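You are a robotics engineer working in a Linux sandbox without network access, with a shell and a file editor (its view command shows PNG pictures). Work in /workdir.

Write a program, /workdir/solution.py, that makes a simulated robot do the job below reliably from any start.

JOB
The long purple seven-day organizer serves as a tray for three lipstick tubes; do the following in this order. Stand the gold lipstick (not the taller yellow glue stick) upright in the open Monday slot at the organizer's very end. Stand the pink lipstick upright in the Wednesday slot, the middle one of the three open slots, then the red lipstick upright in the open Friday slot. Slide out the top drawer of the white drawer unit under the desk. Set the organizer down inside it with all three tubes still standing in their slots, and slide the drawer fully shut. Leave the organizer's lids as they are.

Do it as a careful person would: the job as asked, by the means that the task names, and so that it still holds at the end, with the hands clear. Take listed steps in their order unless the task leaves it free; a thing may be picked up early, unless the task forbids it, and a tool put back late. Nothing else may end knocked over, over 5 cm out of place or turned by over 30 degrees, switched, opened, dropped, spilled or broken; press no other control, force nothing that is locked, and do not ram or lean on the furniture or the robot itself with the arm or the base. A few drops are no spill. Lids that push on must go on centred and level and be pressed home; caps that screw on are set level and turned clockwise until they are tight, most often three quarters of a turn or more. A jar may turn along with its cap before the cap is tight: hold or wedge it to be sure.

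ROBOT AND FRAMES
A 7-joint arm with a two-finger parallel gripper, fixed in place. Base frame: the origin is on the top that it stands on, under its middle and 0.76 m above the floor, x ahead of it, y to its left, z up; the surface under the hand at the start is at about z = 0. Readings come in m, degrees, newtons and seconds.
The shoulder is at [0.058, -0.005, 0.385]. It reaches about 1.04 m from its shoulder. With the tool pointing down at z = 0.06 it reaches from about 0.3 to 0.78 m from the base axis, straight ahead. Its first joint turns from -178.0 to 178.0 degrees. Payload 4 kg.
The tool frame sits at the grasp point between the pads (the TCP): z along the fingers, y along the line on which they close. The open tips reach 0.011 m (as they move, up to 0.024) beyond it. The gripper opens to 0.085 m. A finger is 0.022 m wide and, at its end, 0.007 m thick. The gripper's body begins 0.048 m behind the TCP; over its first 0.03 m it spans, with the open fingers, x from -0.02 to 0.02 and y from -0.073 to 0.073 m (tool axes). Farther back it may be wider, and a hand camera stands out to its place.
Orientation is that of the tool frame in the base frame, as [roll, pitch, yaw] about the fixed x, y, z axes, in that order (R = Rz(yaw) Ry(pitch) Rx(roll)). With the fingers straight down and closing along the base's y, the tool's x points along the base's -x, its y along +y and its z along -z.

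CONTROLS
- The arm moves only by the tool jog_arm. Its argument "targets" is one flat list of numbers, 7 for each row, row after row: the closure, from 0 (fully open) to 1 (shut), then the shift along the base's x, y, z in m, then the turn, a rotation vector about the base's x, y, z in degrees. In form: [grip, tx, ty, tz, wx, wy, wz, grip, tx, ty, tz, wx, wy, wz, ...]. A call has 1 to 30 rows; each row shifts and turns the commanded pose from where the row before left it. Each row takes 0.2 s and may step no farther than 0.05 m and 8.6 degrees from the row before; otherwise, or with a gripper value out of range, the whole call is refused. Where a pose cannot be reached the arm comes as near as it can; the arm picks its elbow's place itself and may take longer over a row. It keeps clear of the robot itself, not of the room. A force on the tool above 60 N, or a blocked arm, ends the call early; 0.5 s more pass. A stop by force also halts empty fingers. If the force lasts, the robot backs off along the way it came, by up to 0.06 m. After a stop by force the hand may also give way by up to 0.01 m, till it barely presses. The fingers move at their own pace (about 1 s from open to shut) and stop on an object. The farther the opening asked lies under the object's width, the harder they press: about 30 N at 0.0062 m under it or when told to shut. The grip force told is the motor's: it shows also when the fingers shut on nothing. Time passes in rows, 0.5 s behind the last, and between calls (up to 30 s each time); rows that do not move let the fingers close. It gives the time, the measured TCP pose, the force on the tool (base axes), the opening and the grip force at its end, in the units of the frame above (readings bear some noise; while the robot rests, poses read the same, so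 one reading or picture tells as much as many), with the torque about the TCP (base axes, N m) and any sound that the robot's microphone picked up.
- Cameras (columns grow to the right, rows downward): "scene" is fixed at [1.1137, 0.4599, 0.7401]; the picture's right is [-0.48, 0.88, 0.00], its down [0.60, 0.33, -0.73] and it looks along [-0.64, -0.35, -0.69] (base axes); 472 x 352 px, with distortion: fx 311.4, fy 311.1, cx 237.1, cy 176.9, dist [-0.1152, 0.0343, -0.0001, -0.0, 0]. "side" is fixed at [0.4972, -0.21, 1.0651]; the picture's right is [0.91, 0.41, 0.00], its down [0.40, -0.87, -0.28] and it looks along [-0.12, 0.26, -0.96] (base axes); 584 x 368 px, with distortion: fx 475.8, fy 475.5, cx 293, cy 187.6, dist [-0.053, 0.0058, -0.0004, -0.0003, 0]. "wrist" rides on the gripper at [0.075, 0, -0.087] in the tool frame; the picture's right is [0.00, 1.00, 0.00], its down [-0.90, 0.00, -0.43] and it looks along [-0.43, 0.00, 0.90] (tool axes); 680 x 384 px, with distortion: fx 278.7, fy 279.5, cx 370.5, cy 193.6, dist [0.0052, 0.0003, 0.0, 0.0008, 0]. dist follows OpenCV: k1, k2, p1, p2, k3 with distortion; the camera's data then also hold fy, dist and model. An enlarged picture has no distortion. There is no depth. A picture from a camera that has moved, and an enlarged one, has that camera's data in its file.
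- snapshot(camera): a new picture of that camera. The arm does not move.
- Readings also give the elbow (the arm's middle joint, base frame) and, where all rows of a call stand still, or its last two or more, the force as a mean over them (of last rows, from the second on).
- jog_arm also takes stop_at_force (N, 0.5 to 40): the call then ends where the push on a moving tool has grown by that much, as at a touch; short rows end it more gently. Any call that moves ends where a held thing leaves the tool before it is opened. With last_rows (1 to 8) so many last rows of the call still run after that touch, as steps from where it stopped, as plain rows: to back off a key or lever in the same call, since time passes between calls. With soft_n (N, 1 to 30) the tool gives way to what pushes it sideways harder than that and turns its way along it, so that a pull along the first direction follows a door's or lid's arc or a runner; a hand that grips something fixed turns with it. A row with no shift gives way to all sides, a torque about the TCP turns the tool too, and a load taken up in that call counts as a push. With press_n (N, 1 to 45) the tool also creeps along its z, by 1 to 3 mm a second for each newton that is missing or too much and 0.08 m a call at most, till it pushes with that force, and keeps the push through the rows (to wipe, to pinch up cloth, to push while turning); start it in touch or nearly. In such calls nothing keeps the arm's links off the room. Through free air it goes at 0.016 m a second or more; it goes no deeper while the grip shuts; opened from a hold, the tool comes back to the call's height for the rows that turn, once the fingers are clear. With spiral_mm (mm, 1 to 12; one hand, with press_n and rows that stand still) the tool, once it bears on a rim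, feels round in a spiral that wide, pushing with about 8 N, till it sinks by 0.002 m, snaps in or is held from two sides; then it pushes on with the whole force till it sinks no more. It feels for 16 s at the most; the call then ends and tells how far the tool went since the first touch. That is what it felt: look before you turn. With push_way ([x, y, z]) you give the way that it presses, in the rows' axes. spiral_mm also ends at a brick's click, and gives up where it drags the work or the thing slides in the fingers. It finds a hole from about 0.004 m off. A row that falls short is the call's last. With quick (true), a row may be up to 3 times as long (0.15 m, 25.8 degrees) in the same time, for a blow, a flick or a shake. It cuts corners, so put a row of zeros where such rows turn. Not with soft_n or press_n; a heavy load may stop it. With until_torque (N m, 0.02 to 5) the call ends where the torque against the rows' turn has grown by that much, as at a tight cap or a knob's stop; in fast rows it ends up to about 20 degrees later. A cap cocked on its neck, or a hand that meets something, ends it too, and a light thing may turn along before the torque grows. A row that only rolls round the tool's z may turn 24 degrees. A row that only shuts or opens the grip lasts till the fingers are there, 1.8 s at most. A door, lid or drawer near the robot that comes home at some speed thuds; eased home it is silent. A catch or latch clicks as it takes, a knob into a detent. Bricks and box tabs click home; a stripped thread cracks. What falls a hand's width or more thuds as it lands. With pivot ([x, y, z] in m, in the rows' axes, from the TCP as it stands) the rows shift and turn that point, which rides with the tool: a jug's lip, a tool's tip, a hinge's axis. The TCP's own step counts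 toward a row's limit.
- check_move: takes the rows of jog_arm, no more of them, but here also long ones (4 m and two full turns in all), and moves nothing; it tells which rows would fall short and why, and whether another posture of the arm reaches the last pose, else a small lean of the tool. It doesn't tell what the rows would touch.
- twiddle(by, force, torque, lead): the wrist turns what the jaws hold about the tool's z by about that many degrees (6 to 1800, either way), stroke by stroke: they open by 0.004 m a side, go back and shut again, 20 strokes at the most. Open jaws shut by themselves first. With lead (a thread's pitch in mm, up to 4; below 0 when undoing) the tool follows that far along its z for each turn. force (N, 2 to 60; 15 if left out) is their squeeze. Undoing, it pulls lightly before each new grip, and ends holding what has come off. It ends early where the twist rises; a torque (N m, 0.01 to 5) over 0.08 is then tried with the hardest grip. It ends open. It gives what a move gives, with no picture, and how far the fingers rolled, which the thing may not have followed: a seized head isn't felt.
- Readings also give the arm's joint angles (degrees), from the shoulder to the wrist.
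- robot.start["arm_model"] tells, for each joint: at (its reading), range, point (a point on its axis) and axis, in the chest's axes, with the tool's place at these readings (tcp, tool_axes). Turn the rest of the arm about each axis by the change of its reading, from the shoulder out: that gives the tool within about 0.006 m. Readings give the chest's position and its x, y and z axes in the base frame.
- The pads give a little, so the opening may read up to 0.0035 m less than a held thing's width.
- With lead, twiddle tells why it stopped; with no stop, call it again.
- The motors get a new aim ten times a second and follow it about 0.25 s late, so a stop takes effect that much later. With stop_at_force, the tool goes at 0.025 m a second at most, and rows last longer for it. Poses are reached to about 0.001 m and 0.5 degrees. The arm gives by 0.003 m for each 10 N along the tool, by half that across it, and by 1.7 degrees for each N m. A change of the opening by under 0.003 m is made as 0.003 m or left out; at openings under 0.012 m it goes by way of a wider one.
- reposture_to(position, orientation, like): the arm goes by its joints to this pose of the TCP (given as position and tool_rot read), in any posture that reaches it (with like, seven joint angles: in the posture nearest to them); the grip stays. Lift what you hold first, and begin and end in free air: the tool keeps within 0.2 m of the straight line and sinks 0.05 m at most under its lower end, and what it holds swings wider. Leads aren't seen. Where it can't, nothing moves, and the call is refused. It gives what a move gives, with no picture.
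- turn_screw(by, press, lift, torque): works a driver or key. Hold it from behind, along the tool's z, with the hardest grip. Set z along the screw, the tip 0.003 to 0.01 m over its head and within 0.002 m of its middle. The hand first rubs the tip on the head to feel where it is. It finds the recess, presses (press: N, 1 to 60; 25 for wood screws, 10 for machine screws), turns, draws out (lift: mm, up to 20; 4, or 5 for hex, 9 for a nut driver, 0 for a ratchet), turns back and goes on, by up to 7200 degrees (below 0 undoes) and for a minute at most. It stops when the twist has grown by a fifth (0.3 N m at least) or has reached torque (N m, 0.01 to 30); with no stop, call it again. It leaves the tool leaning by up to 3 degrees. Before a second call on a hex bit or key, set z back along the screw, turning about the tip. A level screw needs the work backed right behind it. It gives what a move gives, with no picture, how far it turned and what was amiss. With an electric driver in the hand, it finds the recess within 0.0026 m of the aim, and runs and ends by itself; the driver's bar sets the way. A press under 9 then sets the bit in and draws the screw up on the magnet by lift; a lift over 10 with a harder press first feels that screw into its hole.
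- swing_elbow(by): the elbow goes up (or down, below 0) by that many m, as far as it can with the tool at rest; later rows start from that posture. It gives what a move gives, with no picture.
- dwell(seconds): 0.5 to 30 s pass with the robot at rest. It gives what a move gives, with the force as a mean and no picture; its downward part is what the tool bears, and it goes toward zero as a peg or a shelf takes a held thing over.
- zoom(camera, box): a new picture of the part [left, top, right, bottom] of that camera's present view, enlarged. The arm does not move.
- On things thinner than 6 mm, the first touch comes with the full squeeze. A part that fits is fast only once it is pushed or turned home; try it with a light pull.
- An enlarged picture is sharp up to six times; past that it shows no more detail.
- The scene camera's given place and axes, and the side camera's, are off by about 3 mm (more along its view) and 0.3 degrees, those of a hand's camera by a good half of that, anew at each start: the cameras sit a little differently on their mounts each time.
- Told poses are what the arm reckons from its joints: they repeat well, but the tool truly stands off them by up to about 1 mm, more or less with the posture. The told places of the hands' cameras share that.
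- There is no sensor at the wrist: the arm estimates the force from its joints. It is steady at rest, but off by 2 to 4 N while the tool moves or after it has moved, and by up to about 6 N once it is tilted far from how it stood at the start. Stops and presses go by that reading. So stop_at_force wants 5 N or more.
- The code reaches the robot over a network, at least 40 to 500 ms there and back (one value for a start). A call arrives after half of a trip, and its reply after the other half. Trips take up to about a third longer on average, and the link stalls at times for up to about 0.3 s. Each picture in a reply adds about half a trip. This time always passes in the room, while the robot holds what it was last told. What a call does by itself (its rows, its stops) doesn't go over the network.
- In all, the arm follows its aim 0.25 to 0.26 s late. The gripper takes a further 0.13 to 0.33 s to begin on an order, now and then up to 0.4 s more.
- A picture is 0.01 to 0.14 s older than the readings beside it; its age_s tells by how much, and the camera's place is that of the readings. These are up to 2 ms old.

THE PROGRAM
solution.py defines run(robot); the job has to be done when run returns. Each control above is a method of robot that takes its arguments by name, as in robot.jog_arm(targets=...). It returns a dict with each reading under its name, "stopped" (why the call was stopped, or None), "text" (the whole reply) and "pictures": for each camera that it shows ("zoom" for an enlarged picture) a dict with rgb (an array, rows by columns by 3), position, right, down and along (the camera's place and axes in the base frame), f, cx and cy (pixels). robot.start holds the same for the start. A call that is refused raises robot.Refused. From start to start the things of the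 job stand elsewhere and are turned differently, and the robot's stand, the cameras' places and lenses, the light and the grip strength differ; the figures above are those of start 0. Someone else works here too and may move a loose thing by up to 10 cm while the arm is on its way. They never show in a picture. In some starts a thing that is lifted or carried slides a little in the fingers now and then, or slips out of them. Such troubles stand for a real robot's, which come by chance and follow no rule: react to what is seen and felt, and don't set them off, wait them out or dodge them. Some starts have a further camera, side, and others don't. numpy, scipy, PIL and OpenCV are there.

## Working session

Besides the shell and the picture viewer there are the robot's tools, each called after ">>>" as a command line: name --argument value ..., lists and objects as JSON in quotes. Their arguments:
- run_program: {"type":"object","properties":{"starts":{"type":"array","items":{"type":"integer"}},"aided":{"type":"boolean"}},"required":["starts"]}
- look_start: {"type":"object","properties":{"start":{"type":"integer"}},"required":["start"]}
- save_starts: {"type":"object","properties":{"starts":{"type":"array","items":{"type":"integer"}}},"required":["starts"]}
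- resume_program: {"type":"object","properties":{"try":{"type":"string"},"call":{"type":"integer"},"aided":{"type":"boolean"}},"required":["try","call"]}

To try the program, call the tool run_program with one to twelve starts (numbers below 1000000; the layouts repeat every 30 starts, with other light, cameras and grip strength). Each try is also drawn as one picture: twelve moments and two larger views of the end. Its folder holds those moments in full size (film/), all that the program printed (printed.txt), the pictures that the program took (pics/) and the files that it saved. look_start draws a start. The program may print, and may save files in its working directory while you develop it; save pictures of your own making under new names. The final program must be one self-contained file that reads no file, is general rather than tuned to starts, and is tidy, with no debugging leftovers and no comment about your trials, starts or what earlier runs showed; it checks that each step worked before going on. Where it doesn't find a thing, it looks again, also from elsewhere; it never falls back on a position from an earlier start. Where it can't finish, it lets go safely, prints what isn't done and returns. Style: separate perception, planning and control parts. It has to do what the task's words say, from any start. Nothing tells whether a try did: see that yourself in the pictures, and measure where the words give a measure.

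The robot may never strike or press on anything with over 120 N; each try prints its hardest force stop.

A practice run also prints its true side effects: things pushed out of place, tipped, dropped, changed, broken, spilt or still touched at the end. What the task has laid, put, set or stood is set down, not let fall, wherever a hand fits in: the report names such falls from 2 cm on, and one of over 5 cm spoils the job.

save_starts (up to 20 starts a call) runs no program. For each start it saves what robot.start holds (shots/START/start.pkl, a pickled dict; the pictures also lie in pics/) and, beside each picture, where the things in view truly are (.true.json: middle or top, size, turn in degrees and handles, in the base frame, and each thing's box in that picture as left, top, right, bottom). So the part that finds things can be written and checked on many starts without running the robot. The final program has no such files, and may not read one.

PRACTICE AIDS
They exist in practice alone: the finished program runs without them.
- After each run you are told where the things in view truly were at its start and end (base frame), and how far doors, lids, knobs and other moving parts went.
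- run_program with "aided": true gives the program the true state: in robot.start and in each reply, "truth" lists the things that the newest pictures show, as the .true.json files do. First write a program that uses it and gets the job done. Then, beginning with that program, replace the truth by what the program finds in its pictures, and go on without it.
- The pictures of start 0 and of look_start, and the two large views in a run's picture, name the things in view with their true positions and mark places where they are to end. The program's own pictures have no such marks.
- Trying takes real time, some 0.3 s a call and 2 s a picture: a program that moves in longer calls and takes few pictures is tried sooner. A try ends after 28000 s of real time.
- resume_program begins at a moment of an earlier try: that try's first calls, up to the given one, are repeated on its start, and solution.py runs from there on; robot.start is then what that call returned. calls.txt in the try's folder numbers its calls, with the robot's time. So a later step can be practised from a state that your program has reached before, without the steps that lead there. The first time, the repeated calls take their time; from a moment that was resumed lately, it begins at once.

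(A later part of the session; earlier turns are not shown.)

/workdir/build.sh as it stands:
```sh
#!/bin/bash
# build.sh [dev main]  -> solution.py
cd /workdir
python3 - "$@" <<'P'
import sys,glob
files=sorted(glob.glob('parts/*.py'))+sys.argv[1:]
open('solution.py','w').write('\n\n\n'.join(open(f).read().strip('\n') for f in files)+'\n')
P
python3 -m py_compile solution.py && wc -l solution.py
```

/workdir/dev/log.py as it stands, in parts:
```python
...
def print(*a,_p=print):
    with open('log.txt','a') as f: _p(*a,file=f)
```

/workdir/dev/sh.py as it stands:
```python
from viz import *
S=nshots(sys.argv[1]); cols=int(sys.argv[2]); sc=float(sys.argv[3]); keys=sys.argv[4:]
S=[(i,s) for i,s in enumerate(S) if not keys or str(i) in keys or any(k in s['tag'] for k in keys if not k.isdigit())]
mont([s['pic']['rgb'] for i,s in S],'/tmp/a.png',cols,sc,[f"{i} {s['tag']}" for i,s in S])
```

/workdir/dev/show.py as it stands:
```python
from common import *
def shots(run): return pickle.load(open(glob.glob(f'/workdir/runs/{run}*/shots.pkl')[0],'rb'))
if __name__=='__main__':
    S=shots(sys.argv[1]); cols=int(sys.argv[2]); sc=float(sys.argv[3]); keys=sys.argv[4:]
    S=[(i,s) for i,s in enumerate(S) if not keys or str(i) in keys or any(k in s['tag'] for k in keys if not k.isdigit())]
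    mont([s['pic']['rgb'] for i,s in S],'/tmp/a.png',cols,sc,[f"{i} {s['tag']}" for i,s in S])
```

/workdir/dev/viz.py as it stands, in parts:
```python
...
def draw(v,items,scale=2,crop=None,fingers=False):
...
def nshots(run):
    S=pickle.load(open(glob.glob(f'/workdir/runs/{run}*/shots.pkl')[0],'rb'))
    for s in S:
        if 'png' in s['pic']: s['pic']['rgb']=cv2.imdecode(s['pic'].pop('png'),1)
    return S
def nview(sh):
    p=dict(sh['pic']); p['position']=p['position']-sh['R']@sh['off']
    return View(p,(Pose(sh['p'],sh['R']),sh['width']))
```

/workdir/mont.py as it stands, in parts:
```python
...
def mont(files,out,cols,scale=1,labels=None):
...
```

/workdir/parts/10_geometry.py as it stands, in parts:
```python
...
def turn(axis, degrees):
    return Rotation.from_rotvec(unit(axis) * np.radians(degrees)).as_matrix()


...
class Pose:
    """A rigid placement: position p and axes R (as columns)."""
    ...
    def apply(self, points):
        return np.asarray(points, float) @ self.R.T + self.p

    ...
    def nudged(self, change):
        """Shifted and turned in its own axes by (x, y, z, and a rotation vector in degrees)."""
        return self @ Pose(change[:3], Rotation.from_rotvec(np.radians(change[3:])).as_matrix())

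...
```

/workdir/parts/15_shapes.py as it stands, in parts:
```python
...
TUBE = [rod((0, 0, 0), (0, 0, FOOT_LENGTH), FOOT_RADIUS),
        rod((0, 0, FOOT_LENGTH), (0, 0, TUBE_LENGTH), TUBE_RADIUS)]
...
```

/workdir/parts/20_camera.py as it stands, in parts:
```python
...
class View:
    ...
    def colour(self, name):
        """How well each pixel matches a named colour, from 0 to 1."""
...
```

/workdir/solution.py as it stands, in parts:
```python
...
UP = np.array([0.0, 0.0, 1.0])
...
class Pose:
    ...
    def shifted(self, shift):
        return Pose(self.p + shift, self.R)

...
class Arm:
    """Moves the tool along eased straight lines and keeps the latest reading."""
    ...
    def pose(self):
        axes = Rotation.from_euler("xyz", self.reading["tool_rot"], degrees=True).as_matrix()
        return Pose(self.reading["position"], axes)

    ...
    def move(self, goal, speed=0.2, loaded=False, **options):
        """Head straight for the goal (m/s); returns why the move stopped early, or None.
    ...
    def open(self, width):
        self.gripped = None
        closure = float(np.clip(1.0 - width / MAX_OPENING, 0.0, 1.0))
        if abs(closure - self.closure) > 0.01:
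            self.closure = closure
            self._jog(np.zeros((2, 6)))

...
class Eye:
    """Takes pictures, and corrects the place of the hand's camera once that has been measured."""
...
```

```bash
cd /workdir/dev && python3 sh.py 012_start1 2 1 20 21 22 24; ls ../runs/012_start1 ../runs/012_start1/film; grep -n -A1 -B1 'release' ../runs/012_start1/log.txt | cut -c1-200 | head -30; sed -n 118,128p ../runs/012_start1/calls.txt | cut -c1-200
```

```text
../runs/012_start1:
calls.txt
film
film.png
log.txt
pics
printed.txt
shots.pkl
solution.py

../runs/012_start1/film:
00_0s.png
01_41s.png
02_77s.png
03_128s.png
04_200s.png
05_312s.png
06_428s.png
07_564s.png
08_691s.png
09_793s.png
10_882s.png
11_1030s.png
48-    find_tray  ([722.0, 87.5, -1.0] y-13.3 t0.0) 0.3s
49:72 release<insert_tube 2 [0.6342, 0.1131, 0.0616] [-180, 15, 75] F [-1, 1, 3] w 0.0344 0 [8, 68, -21, 64, 36, 65, 37] 
50:74 release<insert_tube 7 [0.6343, 0.1132, 0.1217] [-180, 15, 75] F [-2, 1, -1] w 0.0344 0 [8, 62, -22, 63, 34, 70, 39] 
51-76 look_at<inspect_tray 3 [0.6337, 0.1132, 0.1517] [-180, 15, 75] F [-1, 1, 1] w 0.0344 0 [8, 60, -22, 63, 33, 73, 40] 
--
79-    find_tray  ([722.8, 89.1, 0.6] y-13.0 t0.0) 0.3s
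80:115 release<insert_tube 2 [0.6933, 0.0953, 0.0619] [180, 0, 75] F [0, 2, 2] w 0.034 0 [-2, 69, -27, 59, 30, 58, 51] 
81:117 release<insert_tube 7 [0.6932, 0.0959, 0.1218] [180, 0, 75] F [0, 1, 0] w 0.034 0 [-3, 64, -28, 58, 28, 63, 52] 
82-119 look_at<inspect_tray 3 [0.6935, 0.0956, 0.1534] [180, 0, 75] F [-1, 2, -2] w 0.034 0 [-3, 62, -29, 57, 27, 66, 52] 
--
112-    find_tray  ([722.9, 89.1, 0.3] y-13.2 t0.0) 0.5s
113:161 release<insert_tube 2 [0.7544, 0.0819, 0.0618] [-180, 0, 75] F [0, 1, 1] w 0.034 0 [0, 78, -26, 35, 26, 71, 60] 
114:163 release<insert_tube 8 [0.7544, 0.0823, 0.1221] [-180, 0, 75] F [0, 2, -2] w 0.034 0 [0, 74, -26, 34, 25, 76, 61] 
115-165 look_at<inspect_tray 3 [0.7545, 0.0819, 0.1529] [-180, 0, 75] F [-1, 1, -1] w 0.034 0 [0, 72, -26, 33, 25, 79, 61] 
118 203.7 s snapshot
119 206.4 s jog_arm
120 206.7 s snapshot
121 209.4 s jog_arm
122 209.8 s snapshot
123 212.5 s jog_arm
124 212.8 s snapshot
125 215.5 s jog_arm
126 215.8 s snapshot
127 219.4 s jog_arm
128 219.8 s snapshot
```

View /tmp/a.png

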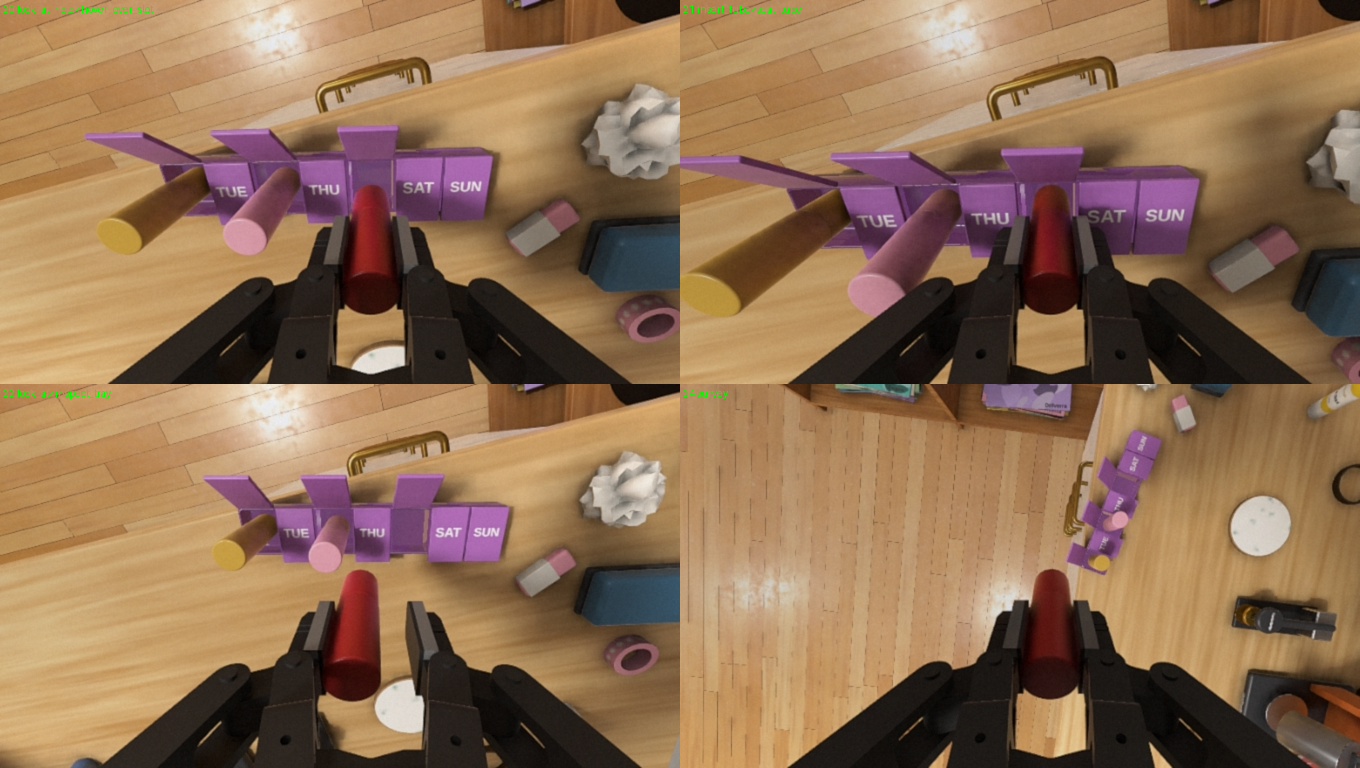

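```bash
cd /workdir && sed -n 84,102p runs/012_start1/calls.txt; grep -h 'w 0.02[01]' runs/007_start1/log.txt runs/008_start3/log.txt runs/009_start0/log.txt | cut -c1-140 | awk 'NR%12==1' | head -20; grep -n "def pick\|closure\|0\.8[0-9]" runs/008_start3/solution.py | head -20
```

```text
84 148.4 s snapshot
85 151.3 s jog_arm
86 151.6 s snapshot
87 153.9 s jog_arm
88 157.9 s jog_arm
89 158.3 s snapshot
90 160.8 s jog_arm
91 163.2 s jog_arm
92 163.7 s check_move
93 165.1 s jog_arm
94 166.7 s jog_arm
95 167.1 s snapshot
96 169.7 s dwell
97 170.9 s jog_arm
98 171.3 s check_move
99 172.7 s jog_arm
100 173.1 s snapshot
101 175.4 s jog_arm
102 177.8 s jog_arm
grip 17.4 [0.3899, -0.0504, 0.0556] [179.9, -0.3, 89.8] F [1.3, -1.3, 0.9] w 0.0216 38.1 [-12, 46, -4, 128, 26, 6, 73] None [] [0.0]
59 hover_over_slot<insert_tube 9 [0.5218, 0.0443, 0.3125] [180, 30, 105] F [-2, 0, 1] w 0.0216 25 [13, 30, -17, 94, 40, 70, 58] 
121 insert_tube<seat_tube 23 [0.5797, 0.0646, 0.0611] [-180, 26, 105] F [-2, -1, 2] w 0.0216 24 [18, 58, -6, 90, 46, 46, 47] ['stopped in ro
192:        self.closure = 0.0
213:        targets = [float(v) for row in rows for v in (self.closure, *row)]
251:        self.closure = float(np.clip(1.0 - width / MAX_OPENING, 0.0, 1.0))
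296:        a.closure=1-0.055/0.085
318:    a.closure=0
323:        a.closure=1-0.03/0.085
339:        a.closure=1-0.045/0.085
354:    a.closure=0
357:    a.closure=1-0.066/0.085grep: runs/007_start1/log.txt: No such file or directory
```

```bash
cd /workdir && for r in 009_start0 012_start1 012_start3 012_start6 012_start21; do echo $r; grep -E 'take_tube<seat_tube 2 ' runs/$r/log.txt | grep -v 'w 0.05 ' | grep -v '^[0-9]* hover' | cut -c1-130; done; grep -h '^grip' runs/008_*/log.txt | cut -c1-100 | head -50; grep -n "close\|0.0216\|0.012" runs/008_start3/solution.py | head
cat > dev/e1.py <<'P'
def run(robot):
    import pickle
    arm=Arm(robot); eye=Eye(robot,arm); shots=[]
    def snap(tag):
        r=robot.snapshot(camera='wrist'); T=[t['centre']+[t['tilt']] for t in r['truth'] if t['name'] in('lipstick','pill organizer')]
        print(tag,arm.pose.p,arm.width,arm.reading['finger_force'],T)
    arm.closure=1-0.0096/0.085
    arm.open(0.034); snap('open')
    arm.move(arm.aim.shifted(0.008*UP),0.03); snap('up8')
    arm.open(0.044); snap('wider')
    arm.move(arm.aim.shifted(0.03*UP),0.03); snap('up38')
P
./build.sh dev/e1.py
```

```text
009_start0
51 take_tube<seat_tube 2 [0.392, -0.0439, 0.0562] [180, 30, 60] F [-1, -2, 4] w 0.0216 24 [12, 54, -1, 112, 36, 41, 14] 
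102 take_tube<seat_tube 2 [0.552, -0.0546, 0.0563] [-180, 30, 60] F [-1, 0, 3] w 0.0216 24 [8, 64, 0, 77, 27, 61, 35] 
153 take_tube<seat_tube 2 [0.3732, 0.0367, 0.0566] [-180, 30, -30] F [-2, -2, 1] w 0.0212 29 [2, 56, 10, 106, -26, 50, -1] 
012_start1
51 take_tube<seat_tube 2 [0.492, -0.0491, 0.0576] [180, 15, 15] F [0, 1, 4] w 0.0216 34 [-10, 56, -11, 93, 19, 48, 3] 
94 take_tube<seat_tube 2 [0.6499, -0.0597, 0.0581] [-180, 0, 0] F [0, 1, 2] w 0.0208 33 [-12, 62, -12, 73, 14, 46, -3] 
137 take_tube<seat_tube 2 [0.4698, 0.0405, 0.0582] [-180, 0, 0] F [0, 1, 3] w 0.0208 33 [1, 48, -6, 113, 13, 19, -18] 
012_start3
40 take_tube<seat_tube 2 [0.389, -0.0481, 0.0584] [-180, 0, -30] F [0, -2, 1] w 0.0212 37 [-6, 45, 3, 129, -19, 6, -3] 
126 take_tube<seat_tube 2 [0.4639, -0.0093, 0.0484] [179, -4, 4] F [1, 1, 2] w 0.0209 37 [0, 48, 2, 119, -3, 8, 8] 
161 take_tube<seat_tube 2 [0.5511, -0.0598, 0.0576] [180, 0, 0] F [2, 0, 1] w 0.0212 38 [-6, 53, 1, 97, -1, 30, 8] 
196 take_tube<seat_tube 2 [0.3717, 0.0401, 0.0584] [180, 0, 0] F [2, 0, 1] w 0.0212 38 [7, 45, 0, 132, -3, 3, -4] 
012_start6
40 take_tube<seat_tube 2 [0.4932, -0.0496, 0.0576] [180, 15, 15] F [1, 0, 0] w 0.0216 38 [0, 55, 5, 93, 1, 46, 17] 
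80 take_tube<seat_tube 2 [0.6498, -0.0596, 0.0587] [-180, 0, 0] F [1, 0, 1] w 0.0212 37 [-10, 61, -7, 74, 9, 45, 0] 
114 take_tube<seat_tube 2 [0.4691, 0.0394, 0.0592] [180, 0, 0] F [1, -1, 1] w 0.0208 38 [3, 48, -4, 113, 9, 19, -14] 
012_start21
42 take_tube<seat_tube 2 [0.3117, 0.24, 0.0584] [180, 0, 45] F [2, 0, 0] w 0.0213 33 [42, 46, -2, 126, 8, 9, -7] 
84 take_tube<seat_tube 2 [0.4305, 0.3461, 0.0581] [180, 0, 30] F [0, -1, 0] w 0.0217 33 [43, 54, 0, 94, 1, 32, -14] 
120 take_tube<seat_tube 2 [0.2334, 0.2897, 0.058] [-180, 0, 45] F [1, 0, 0] w 0.0213 31 [58, 46, -1, 128, 5, 6, -18] 
grip 11.9 [0.39, -0.0508, 0.055] [-179.8, 0.3, 90.1] F [-0.3, -1.4, 0.7] w 0.0216 29.8 [-11, 46, -3,
grip 31.8 [0.5499, -0.0601, 0.0551] [179.9, -0.2, 90.1] F [0.0, 0.2, 2.1] w 0.0216 29.9 [-16, 54, -1
grip 51.8 [0.3706, 0.0399, 0.0559] [179.8, 0.1, 90.0] F [-0.2, -0.8, 2.0] w 0.0216 30.0 [6, 46, -1, 
grip 11.7 [0.4405, -0.0496, 0.0546] [-179.8, 0.1, 90.0] F [0.9, -0.6, 1.2] w 0.0215 20.7 [-18, 49, -
grip 32.8 [0.5994, -0.06, 0.055] [179.7, 0.1, 90.2] F [-0.3, 0.1, 2.4] w 0.0215 21.0 [-19, 59, -22, 
grip 52.6 [0.4199, 0.0403, 0.0551] [180.0, 0.2, 90.0] F [0.5, 0.5, 2.3] w 0.0215 21.3 [-1, 47, -10, 
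grip 13.2 [0.3464, 0.2754, 0.0556] [180.0, 0.2, 134.8] F [0.2, -0.3, 0.0] w 0.0216 38.2 [34, 49, -15
grip 37.0 [0.4674, 0.3824, 0.0549] [179.8, 0.0, 135.2] F [0.5, -0.2, -1.7] w 0.0216 37.8 [30, 61, -2
grip 60.0 [0.2689, 0.324, 0.0557] [-179.8, 0.2, 134.6] F [-0.2, 0.2, 0.3] w 0.0216 37.5 [47, 49, -14
grip 21.1 [0.4401, -0.0503, 0.0553] [180.0, 0.0, 90.3] F [0.6, 0.2, 0.6] w 0.0217 28.0 [-22, 50, -20
grip 47.9 [0.5998, -0.0602, 0.0555] [-180.0, 0.1, 90.0] F [-1.4, 0.2, -0.4] w 0.0217 27.7 [-23, 62, 
grip 74.1 [0.4205, 0.0392, 0.0553] [180.0, 0.0, 90.2] F [-0.8, -0.2, 0.5] w 0.0217 27.7 [-5, 48, -15
grip 12.8 [0.4899, -0.0506, 0.0549] [179.6, -0.3, 89.7] F [0.0, 0.0, -0.9] w 0.0216 35.3 [-19, 51, -
grip 41.0 [0.6559, -0.0607, 0.0656] [178.8, 0.2, 89.7] F [2.1, 0.1, 11.4] w 0.0244 34.2 [-16, 63, -2
grip 65.7 [0.4703, 0.0398, 0.0553] [-179.9, 0.3, 90.0] F [0.4, -0.8, -0.2] w 0.0216 34.7 [-3, 50, -1
grip 19.1 [0.44, -0.0496, 0.0554] [179.9, 0.2, 89.9] F [-0.5, 0.1, -1.5] w 0.0215 36.4 [-16, 48, -12
grip 45.0 [0.5994, -0.0605, 0.0552] [-179.8, 0.0, 90.3] F [0.2, 0.2, -1.6] w 0.0215 36.9 [-18, 59, -
grip 71.0 [0.4203, 0.0399, 0.0555] [-179.9, -0.1, 90.1] F [1.0, 0.3, -0.9] w 0.0215 36.8 [-1, 47, -1
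grip 11.3 [0.389, -0.0495, 0.0556] [179.8, 0.3, 90.1] F [-0.1, -0.5, 0.3] w 0.0216 40.4 [-6, 46, 3, 
grip 30.6 [0.5497, -0.0596, 0.0551] [-179.8, 0.0, 90.1] F [-0.7, -1.2, -0.7] w 0.0216 40.6 [0, 54, 1
grip 50.2 [0.3706, 0.04, 0.0552] [-179.9, -0.1, 90.2] F [1.7, 0.5, 0.5] w 0.0216 40.7 [8, 46, 1, 132
grip 17.4 [0.3899, -0.0504, 0.0556] [179.9, -0.3, 89.8] F [1.3, -1.3, 0.9] w 0.0216 38.1 [-12, 46, -
grip 36.7 [0.5492, -0.0598, 0.055] [-180.0, 0.2, 89.8] F [2.4, -0.6, 0.8] w 0.0216 37.7 [-15, 54, -1
grip 55.9 [0.3693, 0.0403, 0.0551] [-179.8, 0.0, 90.1] F [1.3, -0.3, 0.4] w 0.0216 37.9 [6, 46, -2, 
grip 11.7 [0.4906, -0.0501, 0.0558] [179.9, 0.2, 89.9] F [0.3, -0.6, 1.1] w 0.0216 38.0 [-12, 50, -8
grip 35.6 [0.6497, -0.0602, 0.056] [-180.0, 0.1, 90.2] F [0.7, 1.6, 0.4] w 0.0216 37.7 [-8, 62, -5, 
grip 59.4 [0.4697, 0.0403, 0.0549] [179.8, 0.1, 89.7] F [2.3, -0.2, 2.6] w 0.0216 37.6 [2, 49, -5, 1
grip 11.5 [0.4393, -0.0501, 0.0549] [179.7, -0.1, 89.8] F [-0.6, 2.5, 3.6] w 0.0216 26.3 [-3, 47, 7,
grip 34.3 [0.6007, -0.06, 0.0556] [179.9, -0.1, 90.3] F [0.5, 1.4, 1.3] w 0.0216 25.9 [2, 57, 15, 86
grip 57.3 [0.4205, 0.0405, 0.0554] [179.8, -0.1, 90.3] F [0.9, 2.2, 0.8] w 0.0216 26.0 [10, 46, 6, 1
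1565 solution.py
```

>>> resume_program --try "012_start1" --call 89 --aided true

```text
start 1: the program ran to its end; ended at 168 s after 8 calls; force stops 0; side effects: lipstick/cap is still touched; picture: runs/013_start1/film.png
truly, at the start (base frame, m): lipstick middle [0.49, -0.05, 0.033], turned 0.0 degrees; pill organizer Monday cell top [0.632, 0.11, 0.004], turned -13.0 degrees; lipstick middle [0.65, -0.06, 0.033], turned 0.0 degrees; pill organizer Wednesday cell top [0.693, 0.096, 0.004], turned -13.0 degrees; lipstick middle [0.47, 0.04, 0.033], turned 0.0 degrees; pill organizer Friday cell top [0.753, 0.082, 0.004], turned -13.0 degrees; desk top drawer middle [0.765, -0.13, -0.171], slid to 0.0 (shut 0.0, open 0.447); pill organizer middle [0.723, 0.089, 0.01], turned -13.0 degrees; badge press lever middle [0.43, -0.207, 0.117], turned to -0.0 degrees (shut 0.0, open 21.0); seal embosser lever middle [0.58, -0.168, 0.046], turned to -0.0 degrees (shut 0.0, open 7.0); badge press middle [0.43, -0.25, 0.07], turned 180.0 degrees; lipstick cap middle [0.49, -0.05, 0.052], turned 0.0 degrees; seal embosser middle [0.58, -0.19, 0.02], turned 180.0 degrees; lipstick cap middle [0.65, -0.06, 0.052], turned 0.0 degrees; heat press start button middle [0.625, -0.338, 0.017], slid to -0.0 (shut 0.0, open 0.002); silver ring middle [0.47, -0.365, 0.004], turned -180.0 degrees
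truly, at the end (base frame, m): lipstick middle [0.634, 0.111, 0.037], turned 60.0 degrees; pill organizer Monday cell top [0.632, 0.11, 0.004], turned -13.0 degrees; lipstick middle [0.693, 0.096, 0.037], turned 75.0 degrees; pill organizer Wednesday cell top [0.693, 0.096, 0.004], turned -13.0 degrees; lipstick middle [0.743, 0.085, 0.077], turned 75.0 degrees; pill organizer Friday cell top [0.753, 0.082, 0.004], turned -13.0 degrees; desk top drawer middle [0.765, -0.13, -0.171], slid to 0.0 (shut 0.0, open 0.447); pill organizer middle [0.723, 0.089, 0.01], turned -13.0 degrees; lipstick cap middle [0.743, 0.085, 0.096], turned 75.0 degrees; pill organizer friday lid middle [0.761, 0.115, 0.039], turned to 125.0 degrees (shut 0.0, open 125.0); lipstick cap middle [0.693, 0.096, 0.056], turned 75.0 degrees; pill organizer saturday lid middle [0.783, 0.072, 0.022], turned to -0.0 degrees (shut 0.0, open 125.0); pill organizer thursday lid middle [0.722, 0.086, 0.022], turned to -0.0 degrees (shut 0.0, open 125.0); pill organizer wednesday lid middle [0.7, 0.129, 0.039], turned to 125.0 degrees (shut 0.0, open 125.0); pill organizer sunday lid middle [0.813, 0.065, 0.022], turned to -0.0 degrees (shut 0.0, open 125.0); pill organizer tuesday lid middle [0.662, 0.1, 0.022], turned to -0.0 degrees (shut 0.0, open 125.0)
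truly, parts that move: desk top drawer slides from 0 (shut) to 447 (open) mm: 0 at the start, 0 to 0 on the way, 0 at the end; badge press lever turns from 0 (shut) to 21 (open) degrees: -0 at the start, -0 to -0 on the way, -0 at the end; seal embosser lever turns from 0 (shut) to 7 (open) degrees: -0 at the start, -0 to -0 on the way, -0 at the end; heat press start button slides from 0 (shut) to 2 (open) mm: -0 at the start, -0 to -0 on the way, -0 at the end; pill organizer monday lid turns from 0 (shut) to 125 (open) degrees: 125 at the start, 125 to 125 on the way, 125 at the end; pill organizer wednesday lid turns from 0 (shut) to 125 (open) degrees: 125 at the start, 125 to 125 on the way, 125 at the end; pill organizer tuesday lid turns from 0 (shut) to 125 (open) degrees: -0 at the start, -0 to -0 on the way, -0 at the end; pill organizer friday lid turns from 0 (shut) to 125 (open) degrees: 125 at the start, 125 to 125 on the way, 125 at the end
open [0.7546 0.0818 0.0618] 0.034 0.2 [[0.634, 0.111, 0.037, 0], [0.693, 0.096, 0.037, 0], [0.749, 0.084, 0.038, 2], [0.723, 0.089, 0.01, 0]]
up8 [0.754  0.0818 0.0699] 0.034 0.0 [[0.634, 0.111, 0.037, 0], [0.693, 0.096, 0.037, 0], [0.749, 0.084, 0.046, 2], [0.723, 0.089, 0.01, 0]]
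wider [0.754  0.0818 0.0696] 0.044 0.0 [[0.634, 0.111, 0.037, 0], [0.693, 0.096, 0.037, 0], [0.747, 0.084, 0.048, 6], [0.723, 0.089, 0.01, 0]]
up38 [0.7544 0.0821 0.1   ] 0.044 0.0 [[0.634, 0.111, 0.037, 0], [0.693, 0.096, 0.037, 0], [0.743, 0.085, 0.078, 1], [0.723, 0.089, 0.01, 0]]
```

```bash
cd /workdir && cat > dev/e1.py <<'P'
def run(robot):
    arm=Arm(robot); eye=Eye(robot,arm)
    def tr(r): return [t['centre']+[t['yaw'],t['tilt']] for t in r.get('truth',[]) if t['name'] in('lipstick','pill organizer')][2:]
    def snap(tag):
        print(tag,arm.pose.p,arm.width,arm.reading['finger_force'],arm.reading['ft_force'],tr(arm.reading))
    def test(tag):
        snap(tag); home=arm.aim
        arm.move(home.shifted(0.006*UP),0.03); snap('   up'); z=tr(arm.reading)[0][2]
        arm.move(home,0.03)
        return z<0.04
    arm.closure=1-0.0096/0.085; home=arm.pose
    arm.open(0.034)
    if test('open'): return
    arm.move(home.shifted(-0.003*UP),0.02); snap('pressed')
    arm.move(home,0.02)
    if test('after press'): return
    for a in (10,-10):
        arm.move(Pose(home.p-0.001*UP,turn(UP,a)@home.R),0.1); snap('twist')
    arm.move(home,0.05)
    if test('after twist'): return
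    arm.open(0.02); snap('closed'); arm.open(0.034)
    if test('after light regrip'): return
    arm.open(0.0); snap('closed'); arm.open(0.034)
    if test('after regrip'): return
    for a in (0.012,-0.012):
        arm.move(home.nudged([a,0,0,0,0,0]),0.02); snap('x')
    arm.move(home,0.02)
    if test('after x'): return
P
./build.sh dev/e1.py
```

```text
1582 solution.py
```

>>> resume_program --try "012_start1" --call 89 --aided true

```text
start 1: the program ran to its end; ended at 170 s after 7 calls; force stops 0; side effects: none; picture: runs/014_start1/film.png
truly, at the start (base frame, m): lipstick middle [0.49, -0.05, 0.033], turned 0.0 degrees; pill organizer Monday cell top [0.632, 0.11, 0.004], turned -13.0 degrees; lipstick middle [0.65, -0.06, 0.033], turned 0.0 degrees; pill organizer Wednesday cell top [0.693, 0.096, 0.004], turned -13.0 degrees; lipstick middle [0.47, 0.04, 0.033], turned 0.0 degrees; pill organizer Friday cell top [0.753, 0.082, 0.004], turned -13.0 degrees; desk top drawer middle [0.765, -0.13, -0.171], slid to 0.0 (shut 0.0, open 0.447); pill organizer middle [0.723, 0.089, 0.01], turned -13.0 degrees; badge press lever middle [0.43, -0.207, 0.117], turned to -0.0 degrees (shut 0.0, open 21.0); seal embosser lever middle [0.58, -0.168, 0.046], turned to -0.0 degrees (shut 0.0, open 7.0); badge press middle [0.43, -0.25, 0.07], turned 180.0 degrees; lipstick cap middle [0.49, -0.05, 0.052], turned 0.0 degrees; seal embosser middle [0.58, -0.19, 0.02], turned 180.0 degrees; lipstick cap middle [0.65, -0.06, 0.052], turned 0.0 degrees; heat press start button middle [0.625, -0.338, 0.017], slid to -0.0 (shut 0.0, open 0.002); silver ring middle [0.47, -0.365, 0.004], turned -180.0 degrees
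truly, at the end (base frame, m): lipstick middle [0.634, 0.111, 0.037], turned 60.0 degrees; pill organizer Monday cell top [0.632, 0.11, 0.004], turned -13.0 degrees; lipstick middle [0.693, 0.096, 0.037], turned 75.0 degrees; pill organizer Wednesday cell top [0.693, 0.096, 0.004], turned -13.0 degrees; lipstick middle [0.75, 0.084, 0.037], turned 75.0 degrees; pill organizer Friday cell top [0.753, 0.082, 0.004], turned -13.0 degrees; desk top drawer middle [0.765, -0.13, -0.171], slid to 0.0 (shut 0.0, open 0.447); pill organizer middle [0.723, 0.089, 0.01], turned -13.0 degrees; lipstick cap middle [0.75, 0.084, 0.056], turned 75.0 degrees; pill organizer friday lid middle [0.761, 0.115, 0.039], turned to 125.0 degrees (shut 0.0, open 125.0); pill organizer saturday lid middle [0.783, 0.072, 0.022], turned to -0.0 degrees (shut 0.0, open 125.0); pill organizer thursday lid middle [0.722, 0.086, 0.022], turned to -0.0 degrees (shut 0.0, open 125.0); lipstick cap middle [0.693, 0.096, 0.056], turned 75.0 degrees; pill organizer sunday lid middle [0.813, 0.065, 0.022], turned to -0.0 degrees (shut 0.0, open 125.0); pill organizer wednesday lid middle [0.7, 0.129, 0.039], turned to 125.0 degrees (shut 0.0, open 125.0); pill organizer tuesday lid middle [0.662, 0.1, 0.022], turned to -0.0 degrees (shut 0.0, open 125.0)
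truly, parts that move: desk top drawer slides from 0 (shut) to 447 (open) mm: 0 at the start, 0 to 0 on the way, 0 at the end; badge press lever turns from 0 (shut) to 21 (open) degrees: -0 at the start, -0 to -0 on the way, -0 at the end; seal embosser lever turns from 0 (shut) to 7 (open) degrees: -0 at the start, -0 to -0 on the way, -0 at the end; heat press start button slides from 0 (shut) to 2 (open) mm: -0 at the start, -0 to -0 on the way, -0 at the end; pill organizer friday lid turns from 0 (shut) to 125 (open) degrees: 125 at the start, 125 to 125 on the way, 125 at the end; pill organizer saturday lid turns from 0 (shut) to 125 (open) degrees: -0 at the start, -0 to -0 on the way, -0 at the end; pill organizer thursday lid turns from 0 (shut) to 125 (open) degrees: -0 at the start, -0 to -0 on the way, -0 at the end; pill organizer sunday lid turns from 0 (shut) to 125 (open) degrees: -0 at the start, -0 to -0 on the way, -0 at the end
open [0.7545 0.0817 0.0617] 0.034 0.1 [-0.3, 1.2, 0.9] [[0.749, 0.084, 0.038, 75.0, 2], [0.723, 0.089, 0.01, -13.0, 0]]
   up [0.7543 0.0816 0.068 ] 0.034 0.1 [0.0, 1.6, -1.2] [[0.749, 0.084, 0.044, 75.0, 2], [0.723, 0.089, 0.01, -13.0, 0]]
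pressed [0.7549 0.0816 0.0594] 0.034 0.0 [0.4, 1.5, 1.3] [[0.75, 0.084, 0.037, 75.0, 0], [0.723, 0.089, 0.01, -13.0, 0]]
after press [0.7548 0.0818 0.0618] 0.034 0.1 [0.4, 0.8, -0.1] [[0.75, 0.084, 0.037, 75.0, 0], [0.723, 0.089, 0.01, -13.0, 0]]
   up [0.7549 0.0817 0.0679] 0.034 0.0 [0.4, 1.7, -1.0] [[0.75, 0.084, 0.037, 75.0, 0], [0.723, 0.089, 0.01, -13.0, 0]]
```

```bash
cd /workdir/dev && python3 - <<'P'
from viz import *
S=nshots('012_start3'); ims=[]
for i in (5,6,7,8,16,19):
    sh=S[i]; v=nview(sh); tool=Pose(sh['p'],sh['R'])
    t=[t for t in sh['truth'] if t['name']=='lipstick'][0]
    T=Pose(np.array(t['centre'])-[0,0,0.033])
    ims.append(draw(v,[(TUBE,T,(0,255,0))] if t['tilt']<2 else [],3,(tool.apply([0,0,0.015]),450,600)))
    m=(v.colour('gold')*255).astype(np.uint8); v.rgb=np.dstack([m]*3).astype(np.float32)
    ims.append(draw(v,[],3,(tool.apply([0,0,0.015]),450,600)))
mont(ims,'/tmp/a.png',6,0.6,['']*12)
P
cd ..; for r in 012_start21 012_start3; do grep -E 'drawer|find_spot|tray' runs/$r/log.txt | grep -v '^ ' | grep -v inspect_tray | sed -E 's/F \[[^]]*\] w [0-9.]* [0-9]*//' | cut -c1-130 | head -$([ $r = 012_start21 ] && echo 26 || echo 70); echo; done
```

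```text
145 find_drawer<open_drawer 2 [0.3961, 0.4558, 0.1534] [180, 0, 102]  [43, 51, -20, 79, 20, 53, 35] 
147 find_drawer<open_drawer 8 [0.231, 0.6231, 0.153] [-180, 0, 136]  [65, 62, -26, 55, 25, 67, 48] 
152 find_drawer<open_drawer 15 [0.211, 0.5278, 0.1533] [-180, -30, 45]  [103, 44, 28, 113, -1, 4, -40] 
154 find_drawer<open_drawer 6 [0.2121, 0.5288, 0.0297] [-180, -30, 45]  [100, 60, 24, 111, -5, -10, -42] 
156 slide_drawer<open_drawer 2 [0.2116, 0.5289, 0.0305] [-180, -30, 45]  [100, 60, 24, 111, -6, -10, -42] 
157 slide_drawer<open_drawer 2 [0.2117, 0.5289, 0.0381] [-180, -30, 45]  [101, 59, 24, 111, -5, -10, -42] 
163 slide_drawer<open_drawer 9 [0.2344, 0.5756, 0.0372] [119, -34, 90]  [103, 79, 4, 85, -93, -62, 70] 
165 slide_drawer<open_drawer 9 [0.299, 0.568, -0.0919] [119, -34, 90]  [98, 96, 8, 72, -89, -58, 64] 
169 slide_drawer<open_drawer 15 [0.3432, 0.5526, -0.1338] [120, -34, 90]  [95, 102, 10, 69, -84, -55, 61] 
171 slide_drawer<open_drawer 2 [0.3433, 0.5521, -0.1336] [120, -34, 90]  [95, 102, 10, 70, -84, -54, 60] 
175 slide_drawer<open_drawer 17 [0.2463, 0.6493, -0.1336] [119, -33, 89]  [98, 108, 0, 38, -97, -66, 90] 
176 slide_drawer<open_drawer 4 [0.2411, 0.6542, -0.1335] [120, -33, 89]  [99, 109, -1, 36, -98, -66, 92] 
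177 slide_drawer<open_drawer 3 [0.2412, 0.6541, -0.1335] [120, -34, 90]  [98, 108, 0, 37, -97, -66, 91] 
179 slide_drawer<open_drawer 2 [0.2419, 0.653, -0.1335] [120, -34, 90]  [98, 108, 0, 38, -97, -66, 90] 
181 slide_drawer<open_drawer 9 [0.1961, 0.6691, -0.0913] [120, -34, 90]  [102, 104, -1, 40, -100, -68, 92] 
184 slide_drawer<open_drawer 8 [0.1329, 0.6767, 0.0371] [120, -34, 90]  [106, 88, -5, 52, -102, -75, 94] 
186 read_drawer<slide_drawer 9 [0.11, 0.6304, 0.0366] [180, -30, 45]  [89, 64, -13, 88, -99, -34, 60] 
187 read_drawer<slide_drawer 2 [0.1089, 0.6297, 0.0305] [-180, -30, 45]  [89, 64, -12, 88, -98, -33, 59] 
189 slide_drawer<open_drawer 2 [0.1088, 0.6297, 0.0305] [-180, -30, 45]  [89, 64, -12, 88, -98, -33, 59] 
190 slide_drawer<open_drawer 2 [0.1083, 0.6298, 0.0539] [-180, -30, 45]  [88, 62, -14, 89, -101, -34, 62] 
192 slide_drawer<open_drawer 5 [0.1866, 0.569, 0.0551] [-180, -20, 45]  [72, 58, -20, 96, -107, -30, 79] 
194 slide_drawer<open_drawer 6 [0.2068, 0.5486, -0.0255] [180, -20, 45]  [75, 66, -10, 96, -92, -20, 63] 
196 slide_drawer<open_drawer 10 [0.2072, 0.5496, -0.0649] [180, -20, 45]  [76, 71, -8, 94, -85, -18, 55] 
198 slide_drawer<open_drawer 2 [0.2075, 0.5494, -0.0651] [180, -20, 45]  [76, 71, -8, 94, -84, -18, 55] 
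202 slide_drawer<open_drawer 18 [0.1016, 0.655, -0.065] [179, -20, 45]  [82, 79, -23, 69, -111, -39, 83] 
204 slide_drawer<open_drawer 4 [0.0977, 0.6591, -0.0651] [179, -20, 45]  [82, 80, -24, 68, -111, -40, 83] 

221 find_drawer<open_drawer 2 [0.5695, 0.0378, 0.1524] [-180, 0, 67]  [-6, 45, -16, 92, 16, 45, 50] 
224 find_drawer<open_drawer 9 [0.5649, 0.2838, 0.153] [-180, 0, 92]  [18, 53, -21, 75, 20, 55, 49] 
228 find_drawer<open_drawer 15 [0.5273, 0.2254, 0.1533] [180, -30, 0]  [55, 41, 27, 119, -16, -1, -21] 
230 find_drawer<open_drawer 6 [0.5246, 0.2244, 0.0318] [-180, -30, 0]  [48, 58, 16, 118, -17, -19, -24] 
232 slide_drawer<open_drawer 2 [0.525, 0.2248, 0.0321] [-180, -30, 0]  [48, 58, 16, 118, -17, -19, -24] 
233 slide_drawer<open_drawer 2 [0.5253, 0.2249, 0.0414] [-180, -30, 0]  [48, 57, 17, 118, -17, -18, -24] 
236 slide_drawer<open_drawer 9 [0.5719, 0.2421, 0.04] [120, -34, 45]  [95, 103, 66, 96, -28, 19, -34] 
238 slide_drawer<open_drawer 9 [0.6122, 0.1925, -0.0896] [120, -34, 45]  [88, 120, 66, 83, -32, 18, -44] 
242 slide_drawer<open_drawer 15 [0.6319, 0.1491, -0.131] [120, -34, 44]  [84, 126, 67, 79, -33, 16, -46] 
243 slide_drawer<open_drawer 2 [0.6318, 0.1506, -0.1321] [120, -34, 44]  [84, 125, 66, 79, -33, 16, -46] 
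247 slide_drawer<open_drawer 17 [0.632, 0.2822, -0.1318] [119, -33, 44]  [81, 124, 78, 55, -29, 42, -52] 
249 slide_drawer<open_drawer 5 [0.6319, 0.2964, -0.1317] [119, -33, 44]  [80, 123, 78, 52, -28, 44, -53] 
250 slide_drawer<open_drawer 4 [0.632, 0.2968, -0.1317] [120, -33, 44]  [81, 123, 78, 52, -28, 44, -53] 
252 slide_drawer<open_drawer 2 [0.6316, 0.2976, -0.1313] [120, -33, 44]  [81, 123, 78, 52, -28, 44, -53] 
254 slide_drawer<open_drawer 9 [0.6126, 0.3389, -0.0888] [120, -34, 45]  [85, 119, 77, 56, -28, 45, -51] 
257 slide_drawer<open_drawer 9 [0.572, 0.3884, 0.0409] [120, -34, 44]  [93, 105, 77, 67, -27, 48, -40] 
259 read_drawer<slide_drawer 9 [0.5231, 0.3708, 0.0407] [180, -30, 0]  [72, 65, 35, 99, -51, 7, -10] 
260 read_drawer<slide_drawer 2 [0.5221, 0.3717, 0.033] [-180, -30, 0]  [71, 65, 34, 99, -51, 6, -10] 
262 slide_drawer<open_drawer 2 [0.522, 0.3714, 0.0327] [-180, -30, 0]  [71, 65, 34, 99, -51, 6, -10] 
263 slide_drawer<open_drawer 2 [0.5219, 0.3711, 0.0579] [-180, -30, 0]  [73, 63, 37, 100, -50, 9, -10] 
264 slide_drawer<open_drawer 5 [0.5341, 0.2753, 0.0574] [-180, -20, 0]  [54, 55, 26, 105, -49, 10, 6] 
266 slide_drawer<open_drawer 6 [0.534, 0.2456, -0.0222] [180, -20, 0]  [40, 63, 10, 105, -47, -5, 10] 
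269 slide_drawer<open_drawer 10 [0.5333, 0.2446, -0.062] [-180, -20, 0]  [36, 68, 4, 103, -44, -10, 10] 
271 slide_drawer<open_drawer 2 [0.5336, 0.2442, -0.0619] [-180, -20, 0]  [36, 68, 4, 102, -44, -10, 10] 
275 slide_drawer<open_drawer 18 [0.5334, 0.3909, -0.0623] [179, -20, 0]  [66, 78, 36, 82, -54, 22, -10] 
276 slide_drawer<open_drawer 4 [0.5335, 0.3994, -0.0622] [179, -20, 0]  [67, 78, 36, 81, -54, 23, -12] 
278 slide_drawer<open_drawer 3 [0.5335, 0.3996, -0.0622] [179, -20, 0]  [67, 78, 36, 81, -54, 22, -11] 
279 slide_drawer<open_drawer 2 [0.5339, 0.3988, -0.0625] [179, -20, 0]  [67, 78, 36, 81, -54, 22, -11] 
281 slide_drawer<open_drawer 7 [0.5347, 0.399, -0.0215] [180, -20, 0]  [68, 74, 38, 84, -52, 24, -12] 
283 slide_drawer<open_drawer 6 [0.5334, 0.431, 0.0576] [-180, -20, 0]  [73, 68, 46, 81, -48, 35, -17] 
284 read_drawer<slide_drawer 5 [0.5231, 0.5267, 0.0567] [180, -30, 0]  [83, 78, 56, 68, -44, 39, -38] 
285 read_drawer<slide_drawer 2 [0.5219, 0.5268, 0.0331] [-180, -30, 0]  [83, 80, 55, 68, -45, 36, -38] 
288 find_spot 9 [0.523, 0.2761, 0.0342] [-180, -30, 0]  [51, 58, 14, 112, -40, -15, -6] 
296 take_tray 2 [0.5697, 0.036, 0.1532] [180, 0, 68]  [4, 44, 0, 92, 0, 44, 64] 
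299 take_tray 14 [0.5722, 0.0448, 0.153] [180, 0, -23]  [20, 46, 25, 91, -24, 49, -8] 
300 take_tray 3 [0.5722, 0.0441, 0.1148] [-180, 0, -22]  [18, 49, 22, 93, -26, 42, -6] 
303 take_tray 2 [0.5738, 0.0454, 0.1097] [-180, 0, -23]  [18, 50, 22, 92, -26, 43, -7] 
309 take_tray 20 [0.5713, 0.0447, 0.0225] [-180, 0, -23]  [16, 59, 18, 92, -29, 33, -4] 
310 take_tray 2 [0.5713, 0.0447, 0.0226] [-180, 0, -23]  [15, 59, 18, 92, -29, 33, -4] 
312 take_tray 6 [0.5717, 0.0446, 0.0533] [180, 0, -23]  [17, 56, 19, 93, -28, 35, -5] 
316 set_tray_down 17 [0.5626, 0.2697, 0.0533] [180, 0, 0]  [38, 60, 18, 79, -22, 44, -12] 
320 set_tray_down 15 [0.5625, 0.2697, -0.1497] [-180, 0, 0]  [35, 84, 14, 68, -29, 32, -8] 
324 set_tray_down 23 [0.5632, 0.2706, -0.1837] [-180, 0, 0]  [35, 88, 14, 64, -29, 31, -9] ['stopped in row 18: the force on the t
326 release<set_tray_down 2 [0.5624, 0.2699, -0.1839] [-180, 0, 0]  [35, 88, 14, 64, -29, 31, -9] 
328 release<set_tray_down 11 [0.5623, 0.2698, -0.0839] [-180, 0, 0]  [36, 76, 15, 74, -27, 34, -9] 
336 slide_drawer<close_drawer 2 [0.5638, 0.2629, -0.0532] [180, 0, 90]  [26, 71, -3, 76, 6, 33, 58] 
338 slide_drawer<close_drawer 5 [0.5636, 0.2626, 0.0573] [180, 0, 90]  [25, 59, -4, 80, 6, 42, 58] 
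341 slide_drawer<close_drawer 15 [0.5336, 0.4303, 0.0574] [180, -20, 0]  [67, 64, 34, 81, -28, 29, -31] 
343 slide_drawer<close_drawer 6 [0.5343, 0.3996, -0.0223] [-180, -20, 0]  [62, 70, 27, 84, -30, 18, -27] 
346 slide_drawer<close_drawer 10 [0.5337, 0.4003, -0.0624] [180, -20, 0]  [62, 76, 26, 81, -31, 17, -28] 
347 slide_drawer<close_drawer 2 [0.5337, 0.3994, -0.0625] [179, -20, 0]  [62, 75, 26, 81, -31, 17, -28] 
352 slide_drawer<close_drawer 19 [0.5337, 0.2441, -0.0623] [-180, -20, 0]  [40, 69, 9, 103, -21, -8, -16] 
353 slide_drawer<close_drawer 4 [0.5338, 0.2336, -0.062] [-180, -20, 0]  [38, 69, 9, 104, -20, -10, -15] 
354 slide_drawer<close_drawer 3 [0.5338, 0.2335, -0.062] [-180, -20, 0]  [38, 68, 9, 104, -20, -10, -15] 
356 slide_drawer<close_drawer 2 [0.5331, 0.2342, -0.0622] [-180, -20, 0]  [38, 69, 9, 104, -20, -10, -15] 
358 slide_drawer<close_drawer 6 [0.5335, 0.2345, -0.0216] [-180, -20, 0]  [40, 63, 11, 106, -21, -6, -15] 
359 slide_drawer<close_drawer 6 [0.5337, 0.2641, 0.058] [-180, -20, 0]  [48, 54, 18, 106, -22, 6, -16] 
362 read_drawer<slide_drawer 5 [0.5231, 0.3604, 0.0574] [180, -30, 0]  [70, 61, 32, 101, -30, 6, -28] 
363 read_drawer<slide_drawer 2 [0.5221, 0.3604, 0.0329] [180, -30, 0]  [69, 64, 30, 100, -30, 3, -28] 
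365 slide_drawer<close_drawer 2 [0.522, 0.3605, 0.0332] [180, -30, 0]  [69, 64, 30, 100, -30, 3, -28] 
366 slide_drawer<close_drawer 2 [0.522, 0.3612, 0.0409] [180, -30, 0]  [69, 63, 31, 101, -30, 4, -28] 
369 slide_drawer<close_drawer 9 [0.5723, 0.378, 0.0412] [119, -34, 45]  [92, 101, 70, 70, -15, 44, -47] 
371 slide_drawer<close_drawer 9 [0.6128, 0.3267, -0.0893] [120, -34, 45]  [84, 116, 70, 58, -16, 41, -57] 
375 slide_drawer<close_drawer 15 [0.6312, 0.2842, -0.131] [120, -34, 45]  [81, 121, 70, 57, -18, 37, -59] 
377 slide_drawer<close_drawer 2 [0.6317, 0.2852, -0.132] [120, -34, 44]  [81, 120, 70, 57, -18, 37, -58] 
380 slide_drawer<close_drawer 14 [0.6317, 0.176, -0.1323] [121, -34, 45]  [83, 122, 64, 77, -19, 16, -57] 
382 slide_drawer<close_drawer 4 [0.6318, 0.1648, -0.132] [121, -34, 45]  [83, 123, 64, 78, -19, 14, -57] 
385 slide_drawer<close_drawer 27 [0.6316, 0.1499, -0.1321] [121, -35, 45]  [83, 123, 63, 81, -20, 10, -57] ['stopped in row 15: th
386 slide_drawer<close_drawer 1 [0.6316, 0.15, -0.1321] [121, -35, 45]  [83, 123, 63, 81, -20, 10, -57] 
387 slide_drawer<close_drawer 2 [0.6316, 0.1501, -0.1321] [121, -35, 45]  [83, 123, 63, 81, -20, 10, -57] 
```

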